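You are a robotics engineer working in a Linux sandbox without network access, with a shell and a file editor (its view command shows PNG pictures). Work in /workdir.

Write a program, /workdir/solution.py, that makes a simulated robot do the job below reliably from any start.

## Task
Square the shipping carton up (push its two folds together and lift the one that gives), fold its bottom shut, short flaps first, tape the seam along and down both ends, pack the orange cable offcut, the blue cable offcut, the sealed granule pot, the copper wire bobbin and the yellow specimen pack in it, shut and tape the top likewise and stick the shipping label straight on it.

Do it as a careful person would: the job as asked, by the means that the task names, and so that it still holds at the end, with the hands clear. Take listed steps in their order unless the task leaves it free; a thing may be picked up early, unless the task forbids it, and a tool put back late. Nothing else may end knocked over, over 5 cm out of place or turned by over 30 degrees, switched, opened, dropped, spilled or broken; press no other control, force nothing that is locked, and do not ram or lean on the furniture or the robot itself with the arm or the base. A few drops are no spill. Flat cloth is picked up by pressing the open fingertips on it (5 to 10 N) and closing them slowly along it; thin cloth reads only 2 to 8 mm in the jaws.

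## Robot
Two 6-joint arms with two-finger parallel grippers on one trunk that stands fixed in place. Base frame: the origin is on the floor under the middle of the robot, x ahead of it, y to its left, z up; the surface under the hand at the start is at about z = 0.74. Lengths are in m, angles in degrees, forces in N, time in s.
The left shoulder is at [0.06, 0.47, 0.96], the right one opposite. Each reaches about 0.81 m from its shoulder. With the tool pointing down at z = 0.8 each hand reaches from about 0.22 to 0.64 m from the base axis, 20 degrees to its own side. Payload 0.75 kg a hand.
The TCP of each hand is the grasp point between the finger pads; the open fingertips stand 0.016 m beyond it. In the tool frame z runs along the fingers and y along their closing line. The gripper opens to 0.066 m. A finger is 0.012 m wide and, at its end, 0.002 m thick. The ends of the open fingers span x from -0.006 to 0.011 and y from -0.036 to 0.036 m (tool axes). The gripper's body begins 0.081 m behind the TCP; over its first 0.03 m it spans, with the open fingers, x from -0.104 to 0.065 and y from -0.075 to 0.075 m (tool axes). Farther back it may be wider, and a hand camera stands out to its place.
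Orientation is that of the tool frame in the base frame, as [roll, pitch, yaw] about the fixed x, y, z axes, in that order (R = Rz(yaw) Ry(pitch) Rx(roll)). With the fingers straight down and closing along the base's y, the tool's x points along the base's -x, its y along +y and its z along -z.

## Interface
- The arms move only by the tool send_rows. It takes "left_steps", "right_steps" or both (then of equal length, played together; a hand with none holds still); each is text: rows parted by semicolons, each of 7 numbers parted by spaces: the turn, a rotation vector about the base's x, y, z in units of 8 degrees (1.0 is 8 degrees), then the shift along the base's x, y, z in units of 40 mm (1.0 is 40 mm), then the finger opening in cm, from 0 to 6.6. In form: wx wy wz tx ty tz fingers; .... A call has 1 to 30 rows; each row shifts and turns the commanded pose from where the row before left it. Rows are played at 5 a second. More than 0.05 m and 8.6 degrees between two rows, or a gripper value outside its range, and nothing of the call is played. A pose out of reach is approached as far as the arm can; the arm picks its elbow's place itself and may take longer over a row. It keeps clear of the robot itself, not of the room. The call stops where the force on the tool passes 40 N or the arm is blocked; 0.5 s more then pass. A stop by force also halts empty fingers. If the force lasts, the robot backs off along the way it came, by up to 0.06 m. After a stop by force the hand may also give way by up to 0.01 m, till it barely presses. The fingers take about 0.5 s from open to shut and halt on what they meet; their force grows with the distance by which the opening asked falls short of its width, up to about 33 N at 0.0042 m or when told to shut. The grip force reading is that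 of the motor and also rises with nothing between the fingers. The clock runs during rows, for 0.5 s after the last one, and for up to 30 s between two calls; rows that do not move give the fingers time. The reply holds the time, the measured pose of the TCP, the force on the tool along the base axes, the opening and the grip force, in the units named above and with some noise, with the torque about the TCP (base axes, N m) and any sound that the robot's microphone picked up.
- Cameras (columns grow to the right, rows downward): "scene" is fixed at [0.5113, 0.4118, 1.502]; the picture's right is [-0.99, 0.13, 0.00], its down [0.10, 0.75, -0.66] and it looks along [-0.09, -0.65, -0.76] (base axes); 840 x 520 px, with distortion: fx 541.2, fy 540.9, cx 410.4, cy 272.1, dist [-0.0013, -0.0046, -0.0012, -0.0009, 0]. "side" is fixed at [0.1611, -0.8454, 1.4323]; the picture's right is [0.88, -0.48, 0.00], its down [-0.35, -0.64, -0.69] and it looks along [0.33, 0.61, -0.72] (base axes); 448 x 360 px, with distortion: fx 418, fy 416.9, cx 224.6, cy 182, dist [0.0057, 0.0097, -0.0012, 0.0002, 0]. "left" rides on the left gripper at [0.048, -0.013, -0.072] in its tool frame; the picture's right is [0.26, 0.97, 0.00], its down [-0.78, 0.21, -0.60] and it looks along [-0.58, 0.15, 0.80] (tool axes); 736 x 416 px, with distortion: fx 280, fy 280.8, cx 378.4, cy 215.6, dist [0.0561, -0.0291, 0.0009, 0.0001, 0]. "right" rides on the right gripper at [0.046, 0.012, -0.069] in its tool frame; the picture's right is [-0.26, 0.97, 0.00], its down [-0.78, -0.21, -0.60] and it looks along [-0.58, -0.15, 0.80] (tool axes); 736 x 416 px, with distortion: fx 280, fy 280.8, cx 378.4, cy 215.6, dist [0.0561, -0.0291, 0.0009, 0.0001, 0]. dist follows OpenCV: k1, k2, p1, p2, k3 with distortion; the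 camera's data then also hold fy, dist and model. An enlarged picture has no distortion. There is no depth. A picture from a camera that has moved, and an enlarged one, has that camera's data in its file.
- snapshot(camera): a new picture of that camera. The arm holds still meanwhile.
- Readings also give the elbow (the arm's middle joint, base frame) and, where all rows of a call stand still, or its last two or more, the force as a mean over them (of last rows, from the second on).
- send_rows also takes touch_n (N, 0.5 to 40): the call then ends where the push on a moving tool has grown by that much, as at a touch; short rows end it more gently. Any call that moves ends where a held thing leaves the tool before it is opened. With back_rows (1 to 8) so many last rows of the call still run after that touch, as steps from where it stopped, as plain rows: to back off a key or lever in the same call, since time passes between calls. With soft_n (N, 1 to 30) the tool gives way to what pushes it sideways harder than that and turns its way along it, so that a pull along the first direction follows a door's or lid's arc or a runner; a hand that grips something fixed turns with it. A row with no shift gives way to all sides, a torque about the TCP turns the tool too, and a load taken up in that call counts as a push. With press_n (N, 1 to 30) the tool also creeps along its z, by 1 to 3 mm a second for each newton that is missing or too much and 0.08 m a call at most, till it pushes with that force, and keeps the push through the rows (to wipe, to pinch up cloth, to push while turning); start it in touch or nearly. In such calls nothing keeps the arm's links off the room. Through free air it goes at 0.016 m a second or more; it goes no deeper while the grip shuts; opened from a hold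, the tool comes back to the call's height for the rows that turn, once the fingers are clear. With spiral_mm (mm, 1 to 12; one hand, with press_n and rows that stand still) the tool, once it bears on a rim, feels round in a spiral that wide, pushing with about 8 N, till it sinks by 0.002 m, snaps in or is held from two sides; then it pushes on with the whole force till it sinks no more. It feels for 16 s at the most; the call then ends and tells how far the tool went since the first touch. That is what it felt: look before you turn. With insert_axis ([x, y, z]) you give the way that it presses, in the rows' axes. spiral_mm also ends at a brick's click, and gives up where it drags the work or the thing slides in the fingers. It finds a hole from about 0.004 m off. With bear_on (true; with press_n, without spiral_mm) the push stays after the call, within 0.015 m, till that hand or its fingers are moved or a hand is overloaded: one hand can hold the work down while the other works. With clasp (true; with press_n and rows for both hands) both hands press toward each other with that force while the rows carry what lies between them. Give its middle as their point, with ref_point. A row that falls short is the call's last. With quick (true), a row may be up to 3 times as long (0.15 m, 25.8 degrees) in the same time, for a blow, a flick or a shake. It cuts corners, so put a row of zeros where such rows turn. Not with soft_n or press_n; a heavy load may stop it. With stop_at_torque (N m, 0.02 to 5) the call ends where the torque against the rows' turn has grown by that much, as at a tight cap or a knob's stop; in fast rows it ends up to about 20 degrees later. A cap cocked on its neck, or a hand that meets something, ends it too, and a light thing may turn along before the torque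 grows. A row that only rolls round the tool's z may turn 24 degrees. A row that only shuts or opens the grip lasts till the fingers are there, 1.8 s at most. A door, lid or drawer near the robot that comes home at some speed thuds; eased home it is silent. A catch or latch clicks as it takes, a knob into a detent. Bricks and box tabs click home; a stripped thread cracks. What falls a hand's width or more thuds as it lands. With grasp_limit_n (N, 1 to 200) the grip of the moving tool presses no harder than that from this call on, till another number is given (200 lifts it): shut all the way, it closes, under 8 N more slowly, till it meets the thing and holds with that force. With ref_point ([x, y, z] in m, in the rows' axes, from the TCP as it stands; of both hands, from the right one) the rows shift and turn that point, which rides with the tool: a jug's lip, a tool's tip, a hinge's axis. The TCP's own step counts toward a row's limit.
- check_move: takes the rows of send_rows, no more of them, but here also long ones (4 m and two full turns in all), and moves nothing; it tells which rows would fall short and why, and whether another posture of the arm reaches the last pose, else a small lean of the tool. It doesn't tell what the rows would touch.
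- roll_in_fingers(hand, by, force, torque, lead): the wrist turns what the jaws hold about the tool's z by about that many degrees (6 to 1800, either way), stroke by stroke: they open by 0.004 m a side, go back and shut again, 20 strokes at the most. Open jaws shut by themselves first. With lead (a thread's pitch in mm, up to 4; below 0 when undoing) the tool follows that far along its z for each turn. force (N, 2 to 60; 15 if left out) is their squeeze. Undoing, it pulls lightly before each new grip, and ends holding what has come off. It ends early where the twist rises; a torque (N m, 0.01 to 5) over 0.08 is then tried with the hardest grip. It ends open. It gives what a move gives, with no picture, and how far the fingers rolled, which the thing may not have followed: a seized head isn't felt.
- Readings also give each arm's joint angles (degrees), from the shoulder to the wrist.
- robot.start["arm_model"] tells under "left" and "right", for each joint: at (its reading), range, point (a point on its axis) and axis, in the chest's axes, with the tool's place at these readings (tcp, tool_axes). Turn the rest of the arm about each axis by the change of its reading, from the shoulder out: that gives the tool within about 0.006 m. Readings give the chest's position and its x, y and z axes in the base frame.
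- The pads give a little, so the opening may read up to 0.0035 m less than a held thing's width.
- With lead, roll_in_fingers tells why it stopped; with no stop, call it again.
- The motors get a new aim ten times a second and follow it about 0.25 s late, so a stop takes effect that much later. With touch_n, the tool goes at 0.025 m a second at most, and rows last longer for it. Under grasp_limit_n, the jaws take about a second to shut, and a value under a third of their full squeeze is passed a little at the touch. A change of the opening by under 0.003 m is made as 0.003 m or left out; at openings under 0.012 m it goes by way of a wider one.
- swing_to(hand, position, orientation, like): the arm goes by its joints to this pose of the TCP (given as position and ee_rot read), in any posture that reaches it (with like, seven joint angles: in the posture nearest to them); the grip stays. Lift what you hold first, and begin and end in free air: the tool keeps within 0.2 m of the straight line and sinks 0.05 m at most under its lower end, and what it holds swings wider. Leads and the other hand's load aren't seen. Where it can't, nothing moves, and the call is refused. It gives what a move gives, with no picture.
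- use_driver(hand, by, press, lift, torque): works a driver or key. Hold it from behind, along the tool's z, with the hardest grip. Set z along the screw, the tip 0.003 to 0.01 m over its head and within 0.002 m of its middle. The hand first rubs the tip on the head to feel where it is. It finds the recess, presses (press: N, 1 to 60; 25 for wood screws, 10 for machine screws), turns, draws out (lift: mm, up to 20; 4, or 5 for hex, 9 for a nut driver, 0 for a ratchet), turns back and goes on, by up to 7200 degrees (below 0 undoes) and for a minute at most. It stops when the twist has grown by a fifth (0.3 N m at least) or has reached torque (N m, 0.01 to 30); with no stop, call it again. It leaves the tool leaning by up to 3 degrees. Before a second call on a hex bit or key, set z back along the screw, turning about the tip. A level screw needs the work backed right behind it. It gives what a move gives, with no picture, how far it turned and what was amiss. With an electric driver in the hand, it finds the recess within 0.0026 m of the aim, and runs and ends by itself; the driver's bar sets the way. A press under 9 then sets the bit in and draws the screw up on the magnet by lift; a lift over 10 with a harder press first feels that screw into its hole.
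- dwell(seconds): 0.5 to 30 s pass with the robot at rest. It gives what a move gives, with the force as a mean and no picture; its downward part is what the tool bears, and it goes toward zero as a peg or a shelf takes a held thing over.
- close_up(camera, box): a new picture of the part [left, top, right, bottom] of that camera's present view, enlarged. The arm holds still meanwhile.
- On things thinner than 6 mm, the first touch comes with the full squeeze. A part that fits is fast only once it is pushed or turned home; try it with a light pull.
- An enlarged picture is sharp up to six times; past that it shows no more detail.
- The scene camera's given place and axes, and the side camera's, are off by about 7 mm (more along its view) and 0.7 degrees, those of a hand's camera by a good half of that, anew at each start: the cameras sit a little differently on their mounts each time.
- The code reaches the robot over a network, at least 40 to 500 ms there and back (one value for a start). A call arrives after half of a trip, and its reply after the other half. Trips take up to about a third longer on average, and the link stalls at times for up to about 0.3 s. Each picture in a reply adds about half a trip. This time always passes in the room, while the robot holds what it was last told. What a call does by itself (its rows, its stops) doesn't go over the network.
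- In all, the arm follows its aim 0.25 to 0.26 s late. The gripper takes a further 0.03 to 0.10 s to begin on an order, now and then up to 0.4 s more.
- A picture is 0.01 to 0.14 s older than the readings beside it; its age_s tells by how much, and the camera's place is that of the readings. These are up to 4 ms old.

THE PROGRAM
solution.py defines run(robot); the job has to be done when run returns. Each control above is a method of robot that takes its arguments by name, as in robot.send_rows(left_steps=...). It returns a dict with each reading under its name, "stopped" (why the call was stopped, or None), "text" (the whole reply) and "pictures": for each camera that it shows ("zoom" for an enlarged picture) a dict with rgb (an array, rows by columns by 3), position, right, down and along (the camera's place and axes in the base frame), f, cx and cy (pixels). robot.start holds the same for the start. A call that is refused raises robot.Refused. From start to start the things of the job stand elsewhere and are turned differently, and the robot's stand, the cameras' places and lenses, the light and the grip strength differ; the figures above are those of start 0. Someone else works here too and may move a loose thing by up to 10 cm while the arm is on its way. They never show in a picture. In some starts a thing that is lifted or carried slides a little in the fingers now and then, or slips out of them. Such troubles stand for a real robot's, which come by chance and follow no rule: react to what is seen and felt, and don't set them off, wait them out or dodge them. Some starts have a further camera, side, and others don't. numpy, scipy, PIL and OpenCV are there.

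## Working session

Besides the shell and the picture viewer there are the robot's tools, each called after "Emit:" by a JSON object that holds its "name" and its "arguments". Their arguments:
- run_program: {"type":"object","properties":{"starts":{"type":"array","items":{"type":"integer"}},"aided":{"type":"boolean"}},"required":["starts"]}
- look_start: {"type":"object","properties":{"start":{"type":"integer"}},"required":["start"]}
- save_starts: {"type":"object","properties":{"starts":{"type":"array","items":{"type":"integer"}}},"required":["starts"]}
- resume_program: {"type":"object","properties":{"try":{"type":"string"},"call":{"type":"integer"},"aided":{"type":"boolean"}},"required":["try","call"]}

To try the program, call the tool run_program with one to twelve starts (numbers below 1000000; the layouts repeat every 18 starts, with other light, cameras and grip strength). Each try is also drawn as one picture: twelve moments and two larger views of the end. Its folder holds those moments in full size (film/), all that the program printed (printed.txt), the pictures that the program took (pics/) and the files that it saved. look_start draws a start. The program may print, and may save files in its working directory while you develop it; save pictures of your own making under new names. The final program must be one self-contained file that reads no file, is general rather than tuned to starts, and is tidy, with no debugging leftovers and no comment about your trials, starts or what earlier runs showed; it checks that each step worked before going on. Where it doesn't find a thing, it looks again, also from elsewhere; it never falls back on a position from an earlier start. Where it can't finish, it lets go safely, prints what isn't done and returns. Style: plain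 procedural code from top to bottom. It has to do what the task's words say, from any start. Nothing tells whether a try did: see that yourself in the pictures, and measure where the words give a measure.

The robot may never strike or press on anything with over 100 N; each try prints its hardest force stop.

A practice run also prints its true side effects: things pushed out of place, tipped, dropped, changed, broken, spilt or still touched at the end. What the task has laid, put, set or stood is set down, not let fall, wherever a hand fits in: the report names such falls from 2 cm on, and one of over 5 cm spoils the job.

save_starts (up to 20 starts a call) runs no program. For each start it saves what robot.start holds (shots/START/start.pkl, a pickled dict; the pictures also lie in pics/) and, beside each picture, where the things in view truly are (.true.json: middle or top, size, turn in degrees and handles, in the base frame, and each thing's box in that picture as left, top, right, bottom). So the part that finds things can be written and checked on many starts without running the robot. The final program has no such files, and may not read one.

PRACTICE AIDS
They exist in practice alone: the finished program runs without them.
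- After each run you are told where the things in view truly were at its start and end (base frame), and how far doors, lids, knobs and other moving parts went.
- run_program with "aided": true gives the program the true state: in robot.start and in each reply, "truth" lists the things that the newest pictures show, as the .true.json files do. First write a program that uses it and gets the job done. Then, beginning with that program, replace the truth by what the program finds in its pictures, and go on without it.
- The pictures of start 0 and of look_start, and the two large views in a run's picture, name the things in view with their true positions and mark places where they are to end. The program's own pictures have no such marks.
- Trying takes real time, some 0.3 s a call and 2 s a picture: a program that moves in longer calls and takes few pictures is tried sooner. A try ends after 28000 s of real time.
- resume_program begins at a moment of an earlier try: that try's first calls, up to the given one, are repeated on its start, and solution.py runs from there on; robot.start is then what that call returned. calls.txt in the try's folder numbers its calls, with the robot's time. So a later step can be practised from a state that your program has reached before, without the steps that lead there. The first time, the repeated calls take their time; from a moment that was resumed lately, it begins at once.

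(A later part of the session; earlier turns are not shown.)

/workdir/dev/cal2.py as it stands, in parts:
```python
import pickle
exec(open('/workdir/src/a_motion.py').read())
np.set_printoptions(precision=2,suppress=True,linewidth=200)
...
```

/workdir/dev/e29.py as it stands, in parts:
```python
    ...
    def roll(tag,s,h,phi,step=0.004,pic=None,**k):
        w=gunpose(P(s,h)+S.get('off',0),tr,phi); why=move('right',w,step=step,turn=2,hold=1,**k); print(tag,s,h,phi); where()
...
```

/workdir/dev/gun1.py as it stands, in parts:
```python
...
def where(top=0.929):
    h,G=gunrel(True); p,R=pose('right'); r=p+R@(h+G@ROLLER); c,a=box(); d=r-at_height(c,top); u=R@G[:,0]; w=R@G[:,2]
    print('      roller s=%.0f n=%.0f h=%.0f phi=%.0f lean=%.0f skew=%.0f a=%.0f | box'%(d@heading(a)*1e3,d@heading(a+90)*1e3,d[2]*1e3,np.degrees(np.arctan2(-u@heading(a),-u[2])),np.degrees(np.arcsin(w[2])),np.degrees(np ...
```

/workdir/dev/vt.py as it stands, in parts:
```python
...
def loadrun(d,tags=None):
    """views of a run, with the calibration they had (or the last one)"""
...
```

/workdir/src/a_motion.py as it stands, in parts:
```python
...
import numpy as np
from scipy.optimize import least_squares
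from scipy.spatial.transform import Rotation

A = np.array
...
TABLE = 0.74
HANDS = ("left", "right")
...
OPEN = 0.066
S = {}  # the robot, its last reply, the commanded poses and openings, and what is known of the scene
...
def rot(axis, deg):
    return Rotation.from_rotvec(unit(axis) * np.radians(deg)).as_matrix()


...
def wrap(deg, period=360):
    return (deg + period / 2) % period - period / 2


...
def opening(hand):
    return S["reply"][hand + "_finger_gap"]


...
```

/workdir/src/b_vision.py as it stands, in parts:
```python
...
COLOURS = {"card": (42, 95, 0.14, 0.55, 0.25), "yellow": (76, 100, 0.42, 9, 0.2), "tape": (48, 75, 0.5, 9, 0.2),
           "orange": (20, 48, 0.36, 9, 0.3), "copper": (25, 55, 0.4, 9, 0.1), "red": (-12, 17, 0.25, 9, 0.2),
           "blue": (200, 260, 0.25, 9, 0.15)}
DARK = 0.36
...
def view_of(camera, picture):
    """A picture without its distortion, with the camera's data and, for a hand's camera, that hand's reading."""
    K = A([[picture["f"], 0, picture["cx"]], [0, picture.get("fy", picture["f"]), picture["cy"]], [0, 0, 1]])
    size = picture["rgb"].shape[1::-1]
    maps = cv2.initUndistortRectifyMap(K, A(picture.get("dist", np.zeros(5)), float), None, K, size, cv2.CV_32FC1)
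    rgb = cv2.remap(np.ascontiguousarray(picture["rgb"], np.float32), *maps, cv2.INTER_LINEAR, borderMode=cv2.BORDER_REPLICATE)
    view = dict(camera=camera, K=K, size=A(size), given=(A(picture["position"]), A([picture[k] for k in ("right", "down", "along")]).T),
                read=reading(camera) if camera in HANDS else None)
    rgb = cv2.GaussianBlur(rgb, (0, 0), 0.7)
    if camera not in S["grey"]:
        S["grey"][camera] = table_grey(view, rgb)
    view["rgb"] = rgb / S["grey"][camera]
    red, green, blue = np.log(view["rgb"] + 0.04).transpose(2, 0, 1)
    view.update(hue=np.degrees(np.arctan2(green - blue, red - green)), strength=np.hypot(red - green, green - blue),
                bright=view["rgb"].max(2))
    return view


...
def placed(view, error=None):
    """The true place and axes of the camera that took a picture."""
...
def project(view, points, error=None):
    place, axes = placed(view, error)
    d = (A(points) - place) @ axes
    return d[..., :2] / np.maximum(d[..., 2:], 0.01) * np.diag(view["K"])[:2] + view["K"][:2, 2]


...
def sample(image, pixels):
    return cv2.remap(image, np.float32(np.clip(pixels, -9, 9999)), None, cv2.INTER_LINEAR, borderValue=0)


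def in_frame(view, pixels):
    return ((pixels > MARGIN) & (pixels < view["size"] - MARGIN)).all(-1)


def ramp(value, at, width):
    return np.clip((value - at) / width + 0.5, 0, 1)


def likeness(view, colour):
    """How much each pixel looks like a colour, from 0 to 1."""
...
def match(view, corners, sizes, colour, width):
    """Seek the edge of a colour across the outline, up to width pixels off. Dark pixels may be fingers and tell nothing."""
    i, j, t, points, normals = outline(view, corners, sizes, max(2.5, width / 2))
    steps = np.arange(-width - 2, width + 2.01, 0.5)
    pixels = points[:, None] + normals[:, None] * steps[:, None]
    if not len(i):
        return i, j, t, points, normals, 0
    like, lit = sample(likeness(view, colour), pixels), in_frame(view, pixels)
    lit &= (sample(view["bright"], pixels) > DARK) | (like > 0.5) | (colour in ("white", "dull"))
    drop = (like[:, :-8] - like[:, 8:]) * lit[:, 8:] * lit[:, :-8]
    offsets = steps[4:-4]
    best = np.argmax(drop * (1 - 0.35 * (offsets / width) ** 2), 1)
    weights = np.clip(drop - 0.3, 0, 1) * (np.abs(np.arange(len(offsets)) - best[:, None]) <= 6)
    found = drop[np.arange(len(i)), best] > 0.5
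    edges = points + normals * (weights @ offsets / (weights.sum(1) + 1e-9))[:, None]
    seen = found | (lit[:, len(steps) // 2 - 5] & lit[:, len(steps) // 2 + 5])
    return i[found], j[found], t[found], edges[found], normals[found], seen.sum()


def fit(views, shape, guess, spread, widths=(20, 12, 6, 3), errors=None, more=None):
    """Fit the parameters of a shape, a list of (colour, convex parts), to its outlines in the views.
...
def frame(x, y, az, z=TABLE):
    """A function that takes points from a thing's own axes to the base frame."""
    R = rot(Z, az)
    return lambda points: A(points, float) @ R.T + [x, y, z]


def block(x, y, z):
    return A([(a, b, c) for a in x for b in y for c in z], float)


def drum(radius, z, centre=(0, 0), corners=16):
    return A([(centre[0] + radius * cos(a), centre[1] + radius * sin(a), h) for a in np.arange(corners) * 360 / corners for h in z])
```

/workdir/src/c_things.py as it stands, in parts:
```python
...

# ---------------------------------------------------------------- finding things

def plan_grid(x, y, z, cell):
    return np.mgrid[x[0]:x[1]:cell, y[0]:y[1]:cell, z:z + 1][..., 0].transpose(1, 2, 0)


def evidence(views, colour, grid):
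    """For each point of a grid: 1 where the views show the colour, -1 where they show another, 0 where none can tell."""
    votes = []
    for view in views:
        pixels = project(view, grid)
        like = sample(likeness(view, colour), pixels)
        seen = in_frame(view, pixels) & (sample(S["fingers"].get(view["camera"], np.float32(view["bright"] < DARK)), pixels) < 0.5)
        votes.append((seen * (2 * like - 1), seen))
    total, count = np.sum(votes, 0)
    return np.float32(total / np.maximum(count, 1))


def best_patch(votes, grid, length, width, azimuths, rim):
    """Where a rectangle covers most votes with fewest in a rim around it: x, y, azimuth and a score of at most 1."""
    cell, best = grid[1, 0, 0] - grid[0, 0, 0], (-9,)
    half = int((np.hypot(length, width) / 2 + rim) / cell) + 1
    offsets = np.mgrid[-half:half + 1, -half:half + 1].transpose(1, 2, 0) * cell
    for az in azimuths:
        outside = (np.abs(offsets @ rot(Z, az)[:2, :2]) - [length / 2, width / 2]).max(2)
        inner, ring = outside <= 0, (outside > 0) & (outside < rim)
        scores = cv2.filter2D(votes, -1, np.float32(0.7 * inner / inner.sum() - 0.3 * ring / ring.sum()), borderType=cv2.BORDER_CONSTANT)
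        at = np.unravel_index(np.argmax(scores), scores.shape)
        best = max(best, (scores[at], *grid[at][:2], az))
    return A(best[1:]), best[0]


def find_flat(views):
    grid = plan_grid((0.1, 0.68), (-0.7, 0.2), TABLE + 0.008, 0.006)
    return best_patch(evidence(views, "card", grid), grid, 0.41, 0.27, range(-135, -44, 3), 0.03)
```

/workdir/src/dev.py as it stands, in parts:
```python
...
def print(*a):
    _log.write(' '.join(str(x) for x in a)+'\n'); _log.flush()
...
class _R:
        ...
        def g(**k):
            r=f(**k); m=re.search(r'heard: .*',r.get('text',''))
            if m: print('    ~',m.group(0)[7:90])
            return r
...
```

View /tmp/a.png

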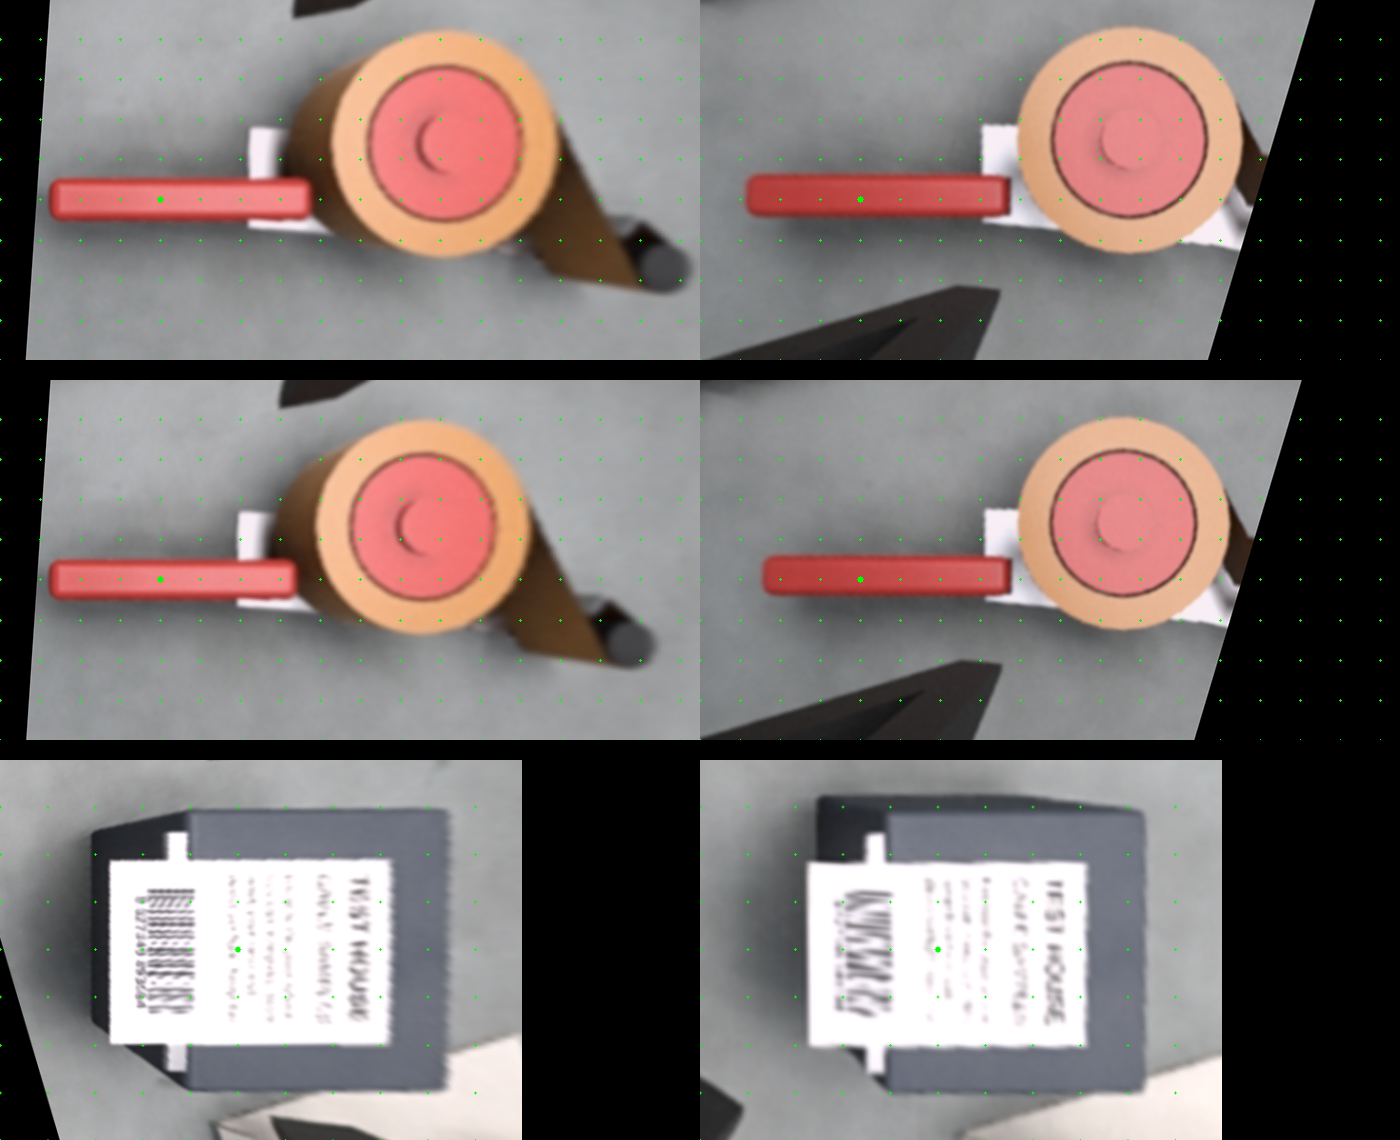

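```bash
cd /workdir && python3 - <<'E'
s=open('src/b_vision.py').read()
s=s.replace('''                bright=view["rgb"].max(2))
    return view
''','''                bright=view["rgb"].max(2), white=np.minimum(green, blue) / 0.3, dull=-np.minimum(green, blue) / 0.3)
    view["open"] = camera in HANDS and opening(camera) > OPEN - 0.004
    return view
''')
s=s.replace('''def ramp(value''','''def in_sight(view, pixels):
    """Which of these pixels lie in the picture and are not hidden by the hand's own fingers."""
    fingers = S["fingers"][view["camera"]] if view["open"] and view["camera"] in S["fingers"] else np.float32(view["bright"] < DARK)
    return in_frame(view, pixels) & (sample(fingers, pixels) < 0.5)


def ramp(value''')
s=s.replace('''    like, lit = sample(likeness(view, colour), pixels), in_frame(view, pixels)
    lit &= (sample(view["bright"], pixels) > DARK) | (like > 0.5) | (colour in ("white", "dull"))
''','''    like, lit = sample(likeness(view, colour), pixels), in_sight(view, pixels)
    if colour in COLOURS:
        lit &= (sample(view["bright"], pixels) > DARK) | (like > 0.5)
''')
s=s.replace('''    best = np.argmax(drop * (1 - 0.35 * (offsets / width) ** 2), 1)
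    weights = np.clip(drop - 0.3, 0, 1) * (np.abs(np.arange(len(offsets)) - best[:, None]) <= 6)
    found = drop[np.arange(len(i)), best] > 0.5
''','''    best = np.argmax(np.minimum(drop, 1 + drop / 10) * (1 - 0.35 * (offsets / width) ** 2), 1)
    peak = drop[np.arange(len(i)), best]
    weights = np.maximum(drop - 0.4 * peak[:, None], 0) * (np.abs(np.arange(len(offsets)) - best[:, None]) <= 6)
    found = peak > 0.5
''')
open('src/b_vision.py','w').write(s)
s=open('src/c_things.py').read()
s=s[:s.index('# ---------------------------------------------------------------- finding things')]+'''# ---------------------------------------------------------------- finding things

# colour, length, width, height
ITEMS = {"orange cable offcut": ("orange", 0.15, 0.028, 0.028), "blue cable offcut": ("blue", 0.15, 0.024, 0.024),
         "sealed granule pot": ("red", 0.044, 0.044, 0.04), "yellow specimen pack": ("yellow", 0.084, 0.042, 0.028),
         "copper wire bobbin": ("copper", 0.048, 0.048, 0.036)}
LABEL = (0.114, 0.076, TABLE + 0.075)
FEEDER = block((-0.026, 0.084), (-0.059, 0.059), (0, 0.075))
# the tape gun's own axes: from the middle of its handle, x toward the nose, y toward the roll, z along the roll's axis
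GUN_HEIGHT = TABLE + 0.029
HANDLE = block((-0.058, 0.07), (-0.0105, 0.0105), (-0.013, 0.013))
HUB = drum(0.0365, (0.027,), (0.13, 0.0265))
ROLL = drum(0.0535, (-0.025, 0.025), (0.13, 0.0265))
ROLLER, ROLLER_RADIUS = A([0.234, -0.0335, 0]), 0.012


def plan_grid(x, y, z, cell):
    return np.mgrid[x[0]:x[1]:cell, y[0]:y[1]:cell, z:z + 1][..., 0].transpose(1, 2, 0)


def spread_out(views, grid, image):
    """The median over the views of an image of each, laid on the points of a grid; NaN where none sees it."""
    layers = []
    for view in views:
        pixels, (place, axes) = project(view, grid), placed(view)
        seen = in_sight(view, pixels) & ((grid - place) @ axes[:, 2] > 0.04) & (place[2] - grid[..., 2] > 0.4 * np.linalg.norm(grid - place, axis=2))
        layers.append(np.ma.masked_array(sample(np.float32(image(view)), pixels), ~seen))
    return np.float32(np.ma.median(np.ma.stack(layers), 0).filled(np.nan))


def votes_for(views, colour, grid):
    """For each point of a grid: 1 where the views show the colour, -1 where they show another, 0 where none can tell."""
    return np.nan_to_num(2 * spread_out(views, grid, lambda view: likeness(view, colour)) - 1)


def best_place(votes, grid, pattern, azimuths):
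    """Where a pattern of weighted rectangles (x from, x to, y from, y to, weight; later ones cover earlier ones) gathers most votes."""
    cell, best = grid[1, 0, 0] - grid[0, 0, 0], (-9,)
    half = int(np.abs(A(pattern)[:, :4]).max() * 1.42 / cell) + 1
    offsets = np.mgrid[-half:half + 1, -half:half + 1].transpose(1, 2, 0) * cell
    for az in azimuths:
        x, y = (offsets @ rot(Z, az)[:2, :2]).transpose(2, 0, 1)
        owner = np.max([(k + 1) * ((x >= a) & (x <= b) & (y >= c) & (y <= d)) for k, (a, b, c, d, _) in enumerate(pattern)], 0)
        kernel = (np.r_[0, A(pattern)[:, 4]] / np.maximum(1, np.bincount(owner.ravel(), minlength=len(pattern) + 1)))[owner]
        scores = cv2.filter2D(votes, -1, np.float32(kernel), borderType=cv2.BORDER_CONSTANT)
        at = np.unravel_index(np.argmax(scores), scores.shape)
        best = max(best, (scores[at], *grid[at][:2], az))
    return A(best[1:]), best[0]


def patch(length, width, rim):
    return [(-length / 2 - rim, length / 2 + rim, -width / 2 - rim, width / 2 + rim, -0.3), (-length / 2, length / 2, -width / 2, width / 2, 0.7)]


def refine(views, shape, rough, widths=(14, 8, 5, 3), spread=(0.015, 0.015, 10), least=12):
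    """Fit a shape's place on the table from a rough one; None unless most of its outline agrees."""
    x, _, agree = fit(views, shape, rough, spread, widths)
    return x if agree[:, 0].sum() >= max(least, 0.5 * agree[:, 1].sum()) else None


def find_flat(views):
    grid = plan_grid((0.1, 0.68), (-0.7, 0.2), TABLE + 0.008, 0.006)
    rough, score = best_place(votes_for(views, "card", grid), grid, patch(0.41, 0.27, 0.03), range(-135, -44, 3))
    return rough if score > 0.3 else None


def item_corners(name):
    _, length, width, height = ITEMS[name]
    if "cable" in name:
        return drum(width / 2, (-length / 2, length / 2))[:, ::-1] + Z * height / 2
    return drum(width / 2, (0, height)) if length == width else block((-length / 2, length / 2), (-width / 2, width / 2), (0, height))


def item_shape(name):
    colour, corners = ITEMS[name][0], item_corners(name)
    if "pot" in name:
        corners = drum(0.022, (0.03, 0.04))
    return lambda x: [("dull" if "bobbin" in name else colour, [frame(*x)(corners)])]


def find_item(views, name, x_range, y_range, others=()):
    """An item's x, y and azimuth, or None. It is not sought within the footprints of others, given as (name, place)."""
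    colour, length, width, height = ITEMS[name]
    grid = plan_grid(x_range, y_range, TABLE + height * (0.5 if "cable" in name or "bobbin" in name else 0.9), 0.003)
    if "bobbin" in name:
        rough, score = rough_bobbin(views, grid, others)
    else:
        votes = votes_for(views, colour, grid)
        if length < 0.1:
            votes = cv2.morphologyEx(votes, cv2.MORPH_CLOSE, np.ones((9, 9)))
        rough, score = best_place(votes, grid, patch(length, width, 0.012), range(-90, 90, 180 if length == width else 6))
    return refine(views, item_shape(name), rough) if score > 0.15 else None


def rough_bobbin(views, grid, others):
    """The bobbin is a dark disc that shows copper from the side."""
    dark = spread_out(views, grid, lambda view: view["dull"] - np.median(view["dull"][view["bright"] > 0.55]))
    copper = np.max([np.nan_to_num(spread_out([view], grid, lambda v: likeness(v, "copper") * (v["bright"] < 1))) for view in views], 0)
    votes = np.float32(np.clip(np.nan_to_num(dark), -1, 1.5) + copper - 0.5)
    for points in others:
        votes[cKDTree(points[:, :2]).query(grid[..., :2], distance_upper_bound=0.012)[0] < 1] = -0.5
    return best_place(votes, grid, [(-0.04, 0.04, -0.04, 0.04, -0.6), (-0.03, 0.03, -0.03, 0.03, 0), (-0.02, 0.02, -0.02, 0.02, 0.6)], [0])


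def label_shape(x):
    length, width, height = LABEL
    return [("white", [frame(*x, height)(block((-length / 2, length / 2), (-width / 2, width / 2), (0,)))]),
            ("dull", [frame(*x)(FEEDER), frame(*x, height)(block((-0.06, -0.02), (-0.05, 0.05), (0,)))[:0] if 0 else frame(*x)(FEEDER)][:1])]


def find_label(views):
    """The middle of the label on its feeder, and the azimuth from its free end to its far end."""
    grid = plan_grid((0.3, 0.75), (-0.25, 0.35), LABEL[2], 0.003)
    votes = np.nan_to_num(np.clip(spread_out(views, grid, lambda view: view["white"] + 0.5), -1, 1))
    rough, score = best_place(votes, grid, [(-0.024, 0.082, -0.057, 0.057, -0.5), (-0.055, 0.057, -0.038, 0.038, 0.5)], range(-45, 46, 3))
    return refine(views, label_shape, rough) if score > 0.3 else None


def gun_shape(x):
    place = frame(*x, GUN_HEIGHT)
    return [("red", [place(HANDLE)]), ("red", [place(HUB)])]


def find_gun(views):
    grid = plan_grid((0.15, 0.8), (-0.9, -0.3), TABLE + 0.048, 0.004)
    pattern = [(-0.07, 0.08, -0.03, 0.03, -0.2), (-0.058, 0.07, -0.011, 0.011, 0.4), (0.1, 0.16, -0.004, 0.056, 0.4)]
    rough, score = best_place(votes_for(views, "red", grid), grid, pattern, range(-60, 61, 3))
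    return refine(views, gun_shape, rough) if score > 0.3 else None


def filled(corners, cell=0.012):
    """Points all over an upright convex thing, from its corners."""
    hull = np.float32(corners[cv2.convexHull(np.float32(corners[:, :2]), returnPoints=False)[:, 0], :2])
    low, high = corners.min(0), corners.max(0)
    rim = np.concatenate([np.linspace(a, b, int(np.linalg.norm(b - a) / cell) + 1, endpoint=False) for a, b in zip(hull, np.roll(hull, -1, 0))])
    inner = [p for p in plan_grid((low[0], high[0]), (low[1], high[1]), 0, cell).reshape(-1, 3)[:, :2] if cv2.pointPolygonTest(hull, tuple(p), False) > 0]
    sides = [np.c_[rim, np.full(len(rim), z)] for z in np.linspace(high[2], low[2], int((high[2] - low[2]) / cell) + 1, endpoint=False)]
    return np.concatenate([*sides, np.c_[np.reshape(inner, (-1, 2)), np.full(len(inner), high[2])]])


def find_table(views):
    """The x of the table's near edge, the y of its left edge, and the leaflet's foot (x, y, azimuth) or None."""
    grid = plan_grid((0.15, 0.72), (-0.8, 0.62), TABLE, 0.004)
    level = spread_out(views, grid, lambda view: view["white"] - np.median(view["white"][(view["bright"] > 0.55) & (view["strength"] < 0.08)]))
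    warm = spread_out(views, grid, lambda view: np.log((view["rgb"][..., 0] + 0.04) / (view["rgb"][..., 1] + 0.04)))
    bare = (np.abs(level) < 0.7) & (np.abs(warm - np.nanmedian(warm[40:90])) < 0.03)
    rows, columns = bare[:, 25:260].mean(1), bare[40:].mean(0)
    near = grid[max(k for k in range(45) if k < 5 or rows[k - 3:k].max() < 0.15), 0, 0]
    left = grid[0, min(k for k in range(250, len(columns)) if k > len(columns) - 4 or columns[k:k + 3].max() < 0.15), 1]
    paper = np.float32(np.where(bare, -1, np.nan_to_num(warm) > 0.025))
    leaflet, score = best_place(paper[75:, 25:240], grid[75:, 25:240], [(-0.025, 0, -0.2, 0.2, -0.5), (0.001, 0.05, -0.2, 0.2, 0.5)], range(-21, 22, 3))
    return near, left, leaflet if score > 0.55 else None
'''
s=s.replace('''("dull", [frame(*x)(FEEDER), frame(*x, height)(block((-0.06, -0.02), (-0.05, 0.05), (0,)))[:0] if 0 else frame(*x)(FEEDER)][:1])]''','''("dull", [frame(*x)(FEEDER)])]''')
open('src/c_things.py','w').write(s)
s=open('src/a_motion.py').read()
s=s.replace("from scipy.optimize import least_squares\n","from scipy.spatial import cKDTree\n")
open('src/a_motion.py','w').write(s)
E
cat > dev/t_find.py <<'E'
exec(open('/workdir/dev/vt.py').read())
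def err(x,t,off=0,per=180):
    if x is None: return '   NONE   '
    return '%3d %3d %3d'%((x[0]-t['centre'][0])*1e3,(x[1]-t['centre'][1])*1e3,wrap(x[2]-t['yaw']-off,per) if per else 0)
for r in sys.argv[1:]:
    V=loadrun(r); T={}
    for v in V[::-1]: T.update(v['truth'])
    W=[v for v in V if v['tag']=='survey']; t0=time.time(); L=[v for v in W if v['camera']=='left']
    lab=find_label(L); near,left,lf=find_table(W); gun=find_gun([W[0],W[5]]); g=T.get('red tape gun')
    print(r,'table %.3f %.3f'%(near,left),lf,'label',err(lab,T['shipping label'],90),'gun',g and err(gun,dict(g,centre=g['handles'][0])),g and err(find_gun([v for v in V if v['tag']=='gun'][:1]),dict(g,centre=g['handles'][0])))
    others=[filled(frame(*lab)(FEEDER))]; o='   '; o2='   '
    for n in ITEMS:
        x=find_item(L,n,(near,0.72),(-0.2,left),others); a=(90 if 'pack' in n else 0,0 if 'pot' in n or 'bob' in n else 180); o+=err(x,T[n],*a)+' |'
        c=T[n]['centre']; o2+=err(find_item([v for v in V if v['tag']==n],n,(c[0]-0.13,c[0]+0.13),(c[1]-0.13,c[1]+0.13),others),T[n],*a)+' |'
        if x is not None: others.append(filled(frame(*x)(item_corners(n))))
    print(o,'%.1fs'%(time.time()-t0)); print(o2)
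E
python3 dev/t_find.py 045_start{18,19,25,27,28,31} 2>&1 | tail -30
```

```text
045_start18 table 0.262 0.348 None label   5   0   0 gun   8   3   0   7   2   0
     7  -1   0 |  7   0   0 |  5  -2   0 |  8   0   2 |   NONE    | 1.3s
    10   0   0 | 10   0   0 |  5   0   0 |  7  -2   0 |   NONE    |
045_start19 table 0.210 0.456 None label   1   6   0 gun  11   7   1  10   7   1
     3   4   0 |  3   4   0 |  2   4   0 |  1   6   0 |  1   4   0 | 1.3s
     5   6   0 |  4   5   0 |  2   5   0 |  2   4   0 |   NONE    |
045_start25 table 0.302 0.348 None label  -4  -3  -1 gun  -5   4   0  -6   1   0
     0  -2   0 | -2  -2   0 | -1  -3   0 |   NONE    | -1  -1   0 | 1.2s
     0  -3   0 |  2  -3   0 | -1  -3   0 | -1   0   1 | -1  -1   0 |
045_start27 table 0.206 0.348 None label   2  -5   0 gun   0   0   0   0   1   0
     3  -3   0 |  4  -4  -1 |  5  -2   0 |  6  -4   0 |   NONE    | 1.2s
     5  -2   0 |  5  -3  -1 |  5  -1   0 |  4  -6   0 |   NONE    |
045_start28 table 0.178 0.544 None label  -4  -2   0 gun  -5   0   0  -5   1   0
    -3  -2   0 | -4  -3   0 | -4  -2   0 |   NONE    |   NONE    | 1.4s
    -3  -1   0 | -4  -1   0 | -5   0   0 | -5  -1   0 |   NONE    |
045_start31 table 0.182 0.404 [ 0.52 -0.31  0.  ] label   1  -1   0 gun   2   2   0   0   0   0
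     1  -2   0 |  2  -2   0 |  2  -1   0 |  3   0   0 |   NONE    | 1.3s
     3  -2   0 |  2  -2   0 |  1  -2   0 |  1   1   0 |   NONE    |
```

```bash
cd /workdir && ls && wc -l src/*.py && cat b.sh
```

```text
__pycache__
b.sh
dev
lib.py
mk.py
pics
runs
shots
solution.py
src
start0
  259 src/a_motion.py
  180 src/b_vision.py
  204 src/c_things.py
   24 src/d_survey.py
   80 src/dev.py
  747 total
#!/bin/bash
# build an experiment: b.sh files...
cd /workdir; cat src/[a-z]_*.py src/dev.py "$@" > solution.py; python3 -m py_compile solution.py
```

```bash
cd /workdir && cat src/a_motion.py
```

```text
import re

import cv2
import numpy as np
from scipy.spatial import cKDTree
from scipy.spatial.transform import Rotation

A = np.array
X, Y, Z = np.eye(3)
DOWN = np.diag([-1.0, 1.0, -1.0])
TABLE = 0.74
HANDS = ("left", "right")
SHOULDER = {"left": A([0.06, 0.47, 0.96]), "right": A([0.06, -0.47, 0.96])}
UPPER_ARM, UPPER_ARM_OFFSET, FOREARM, WRIST = 0.3058, 11.22, 0.300, 0.1997
STRETCH = 0.598
FRICTION_BAND = A([0.22, 0.82, 0.48, 0.26, 0.28, 0.26])
TIP = 0.016
OPEN = 0.066

S = {}  # the robot, its last reply, the commanded poses and openings, and what is known of the scene


class Failed(Exception):
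    """A step could not be done."""


# ---------------------------------------------------------------- geometry

def unit(v):
    return A(v, float) / np.linalg.norm(v)


def rot(axis, deg):
    return Rotation.from_rotvec(unit(axis) * np.radians(deg)).as_matrix()


def turned(degs):
    return Rotation.from_rotvec(np.radians(degs)).as_matrix()


def heading(deg):
    return rot(Z, deg)[:, 0]


def azimuth(v):
    return np.degrees(np.arctan2(v[1], v[0]))


def wrap(deg, period=360):
    return (deg + period / 2) % period - period / 2


def sin(deg):
    return np.sin(np.radians(deg))


def cos(deg):
    return np.cos(np.radians(deg))


def at_height(p, z):
    return A([p[0], p[1], z])


def turn_between(R1, R2):
    return np.degrees(Rotation.from_matrix(R2 @ R1.T).as_rotvec())


def tool(az, tilt=0, roll=0):
    """Fingers down, swung by tilt toward the azimuth az, then rolled about themselves."""
    return rot(Z, az) @ rot(Y, -tilt) @ DOWN @ rot(Z, roll)


def tip_at(p, R, gap=None):
    """The waypoint that puts the middle of the fingertips at p."""
    return A(p, float) - TIP * R[:, 2], R, gap


def joints_for(hand, p, R):
    """The six joint angles for a TCP pose, and the distance from shoulder to wrist."""
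    d = A(p) - WRIST * R[:, 2] - SHOULDER[hand]
    span = np.linalg.norm(d)
    s = min(span, UPPER_ARM + FOREARM - 1e-6)
    rise = np.degrees(np.arctan2(d[2], np.hypot(d[0], d[1])))
    up = rise + np.degrees(np.arccos(np.clip((UPPER_ARM ** 2 + s * s - FOREARM ** 2) / (2 * UPPER_ARM * s), -1, 1)))
    pitch = -np.degrees(np.arctan2(s * sin(rise) - UPPER_ARM * sin(up), s * cos(rise) - UPPER_ARM * cos(up)))
    q1, q2 = azimuth(d), 90 - up - UPPER_ARM_OFFSET
    wrist = (rot(Z, q1) @ rot(Y, pitch)).T @ R @ tool(0, 90).T
    return A([q1, q2, pitch - q2 + 90, *Rotation.from_matrix(wrist).as_euler("XYX", degrees=True)]), span


def pose_for(hand, q):
    """The TCP pose at six joint angles."""
    fore = rot(Z, q[0]) @ rot(Y, q[1] + q[2] - 90)
    R = fore @ Rotation.from_euler("XYX", q[3:], degrees=True).as_matrix() @ tool(0, 90)
    upper = rot(Z, q[0]) @ rot(Y, q[1] + UPPER_ARM_OFFSET) @ Z
    return SHOULDER[hand] + UPPER_ARM * upper + FOREARM * fore[:, 0] + WRIST * R[:, 2], R


def reaches(hand, p, R, spare=0.0):
    q, span = joints_for(hand, p, R)
    return span <= STRETCH - spare and q[1] <= 68 and abs(q[3]) <= 170 and 6 <= q[4] <= 123 and abs(q[5]) <= 170


# ---------------------------------------------------------------- motion

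def bent(hand, p, R, joints, shift):
    """A TCP pose after each joint has turned on a little and the arm's foot has shifted."""
    q = joints_for(hand, p, R)[0]
    (p0, R0), (p1, R1) = pose_for(hand, q), pose_for(hand, q + joints)
    return p + p1 - p0 + shift, R1 @ R0.T @ R


def reading(hand):
    reply = S["reply"]
    return A(reply[hand + "_position"]), Rotation.from_euler("xyz", reply[hand + "_ee_rot"], degrees=True).as_matrix()


def pose(hand):
    """The true TCP pose: the reading, put right by the arm's calibration."""
    return bent(hand, *reading(hand), S["error"][hand][:6], S["error"][hand][6:9])


def fingertips(hand):
    p, R = pose(hand)
    return p + TIP * R[:, 2]


def opening(hand):
    return S["reply"][hand + "_finger_gap"]


def shifted(hand, d, R=None, gap=None):
    """The waypoint that lies d from the pose aimed at."""
    return S["aim"][hand][0] + A(d, float), R, gap


def lead(hand, before, p, R, slack):
    """The command that brings the tool to (p, R): friction keeps each joint behind its command, so it is led by that much."""
    q = joints_for(hand, p, R)[0]
    band = FRICTION_BAND * [1, np.linalg.norm((p - WRIST * R[:, 2] - SHOULDER[hand])[:2]) / 0.35, 1, 1, 1, 1]
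    slack = np.clip(slack + 8 * wrap(q - joints_for(hand, *before)[0]), -band, band)
    return bent(hand, p, R, slack - S["error"][hand][:6], -S["error"][hand][6:9]), slack


def rebase(hand):
    """In free air the tool is where it reads: go on from there."""
    S["aim"][hand] = pose(hand)
    S["command"][hand] = lead(hand, pose(hand), *pose(hand), S["slack"][hand])[0]


def in_steps(ways, step, turn, hold):
    """Cut waypoints (position, orientation, opening; None keeps one) into steps of one row each."""
    steps = {h: [(*S["aim"][h], S["gap"][h])] for h in ways}
    for i in range(max(map(len, ways.values()))):
        legs = {}
        for h, way in ways.items():
            now, point = steps[h][-1], [*way[min(i, len(way) - 1)], None, None]
            p, R, gap = [now[k] if point[k] is None else point[k] for k in range(3)]
            legs[h] = now, A(p) - now[0], turn_between(now[1], R), gap
        n = max(1, *(int(np.ceil(max(np.linalg.norm(d) / step, np.linalg.norm(w) / turn) - 1e-6)) for _, d, w, _ in legs.values()))
        for h, (now, d, w, gap) in legs.items():
            steps[h] += [(now[0] + d * k / n, turned(w * k / n) @ now[1], gap) for k in range(1, n + 1)]
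    return {h: way[1:] + way[-1:] * hold for h, way in steps.items()}


def rows_for(hand, steps):
    """The rows for these steps, and the aim, command, slack and opening after each."""
    aim, command, slack = S["aim"][hand], S["command"][hand], S["slack"][hand]
    rows, states = [], []
    for p, R, gap in steps:
        wanted, slack = lead(hand, aim, p, R, slack)
        d, w = wanted[0] - command[0], turn_between(command[1], wanted[1])
        d, w = d / max(1, np.linalg.norm(d) / 0.049), w / max(1, np.linalg.norm(w) / 8.5)
        aim, command = (p, R), (command[0] + d, turned(w) @ command[1])
        rows.append(A([*(w / 8), *(d / 0.04), min(6.6, gap * 100)]))
        states.append((aim, command, slack, gap))
    return rows, states


def go(step=0.035, turn=7, hold=0, left=None, right=None, **options):
    """Play waypoints for one hand or both. Gives None, or why the move ended early."""
    steps = in_steps({h: way for h, way in zip(HANDS, (left, right)) if way}, step, turn, hold)
    for first in range(0, len(next(iter(steps.values()))), 30):
        plan = {h: rows_for(h, steps[h][first:first + 30]) for h in steps}
        text = {h + "_steps": ";".join(" ".join("%.5f" % v for v in row) for row in plan[h][0]) for h in plan}
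        reply = S["reply"] = S["robot"].send_rows(**text, **options)
        S["heard"] += " ".join(re.findall(r"heard: (.*)", reply["text"]))
        short = re.search(r"(left|right) hand out of reach[^\n]*", reply["text"])
        why = reply["stopped"] or (short and short.group(0))
        row = why and re.search(r"row (\d+)", why)
        for h, (rows, states) in plan.items():
            last = min(int(row.group(1)), len(rows)) - 1 if row else -1
            aim, command, slack, S["gap"][h] = states[last]
            if why and "row's line" in why:
                way = rows[last][3:6] / max(1e-9, np.linalg.norm(rows[last][3:6]))
                aim, command = [(p + way * ((now(h)[0] - p) @ way), R) for (p, R), now in ((aim, pose), (command, reading))]
            elif reply["stopped"] or (short and short.group(1) == h):
                aim, command, slack = pose(h), reading(h), np.zeros(6)
            S["aim"][h], S["command"][h], S["slack"][h] = aim, command, slack
        if why:
            return why
    return None


def move(hand, *way, **options):
    return go(**{hand: list(way)}, **options)


def grip(hand, gap, hold=3, **options):
    return move(hand, (None, None, gap), hold=hold, **options)


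def wait(seconds):
    S["reply"] = S["robot"].dwell(seconds=seconds)


def touch(hand, d, force=5, step=0.004):
    """Move by d until the fingers meet something; true if they did."""
    return move(hand, shifted(hand, d), step=step, touch_n=force) is not None


def settle(within=0.003, **goals):
    """In free air, bring one hand or both exactly to a waypoint."""
    for _ in range(3):
        for h in goals:
            rebase(h)
        off = {h: [goal] for h, goal in goals.items() if np.linalg.norm(goal[0] - pose(h)[0]) > within
               or (len(goal) > 1 and np.linalg.norm(turn_between(pose(h)[1], goal[1])) > 1.5)}
        if not off or go(step=0.01, turn=3, **off):
            return


def arc_to(hand, p, R, gap=None):
    """Waypoints through free air: the wrist joints turn evenly while the TCP goes in a straight line."""
    p0, R0 = S["aim"][hand]
    q0, q1 = joints_for(hand, p0, R0)[0], joints_for(hand, p, R)[0]
    way = []
    for k in np.linspace(0, 1, int(max(np.abs(q1 - q0).max() / 6, np.linalg.norm(p - p0) / 0.035)) + 2)[1:]:
        by_joints, facing = pose_for(hand, q0 + (q1 - q0) * k)
        straight = p0 + (A(p) - p0) * k
        way.append((straight if joints_for(hand, straight, facing)[1] < STRETCH else by_joints, facing, gap))
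    return way


def fly(left=None, right=None, **options):
    """Take one hand or both through free air to a waypoint."""
    goals = {h: point for h, point in zip(HANDS, (left, right)) if point}
    why = go(**{h: arc_to(h, *point) for h, point in goals.items()}, **options)
    if not why:
        for h in goals:
            rebase(h)
    return why


def begin(robot):
    S.update(robot=robot, reply=robot.start, heard="", error={h: np.zeros(15) for h in HANDS}, grey={}, fingers={})
    S["aim"], S["command"] = {h: pose(h) for h in HANDS}, {h: reading(h) for h in HANDS}
    S["slack"], S["gap"] = {h: np.zeros(6) for h in HANDS}, {h: opening(h) for h in HANDS}
```

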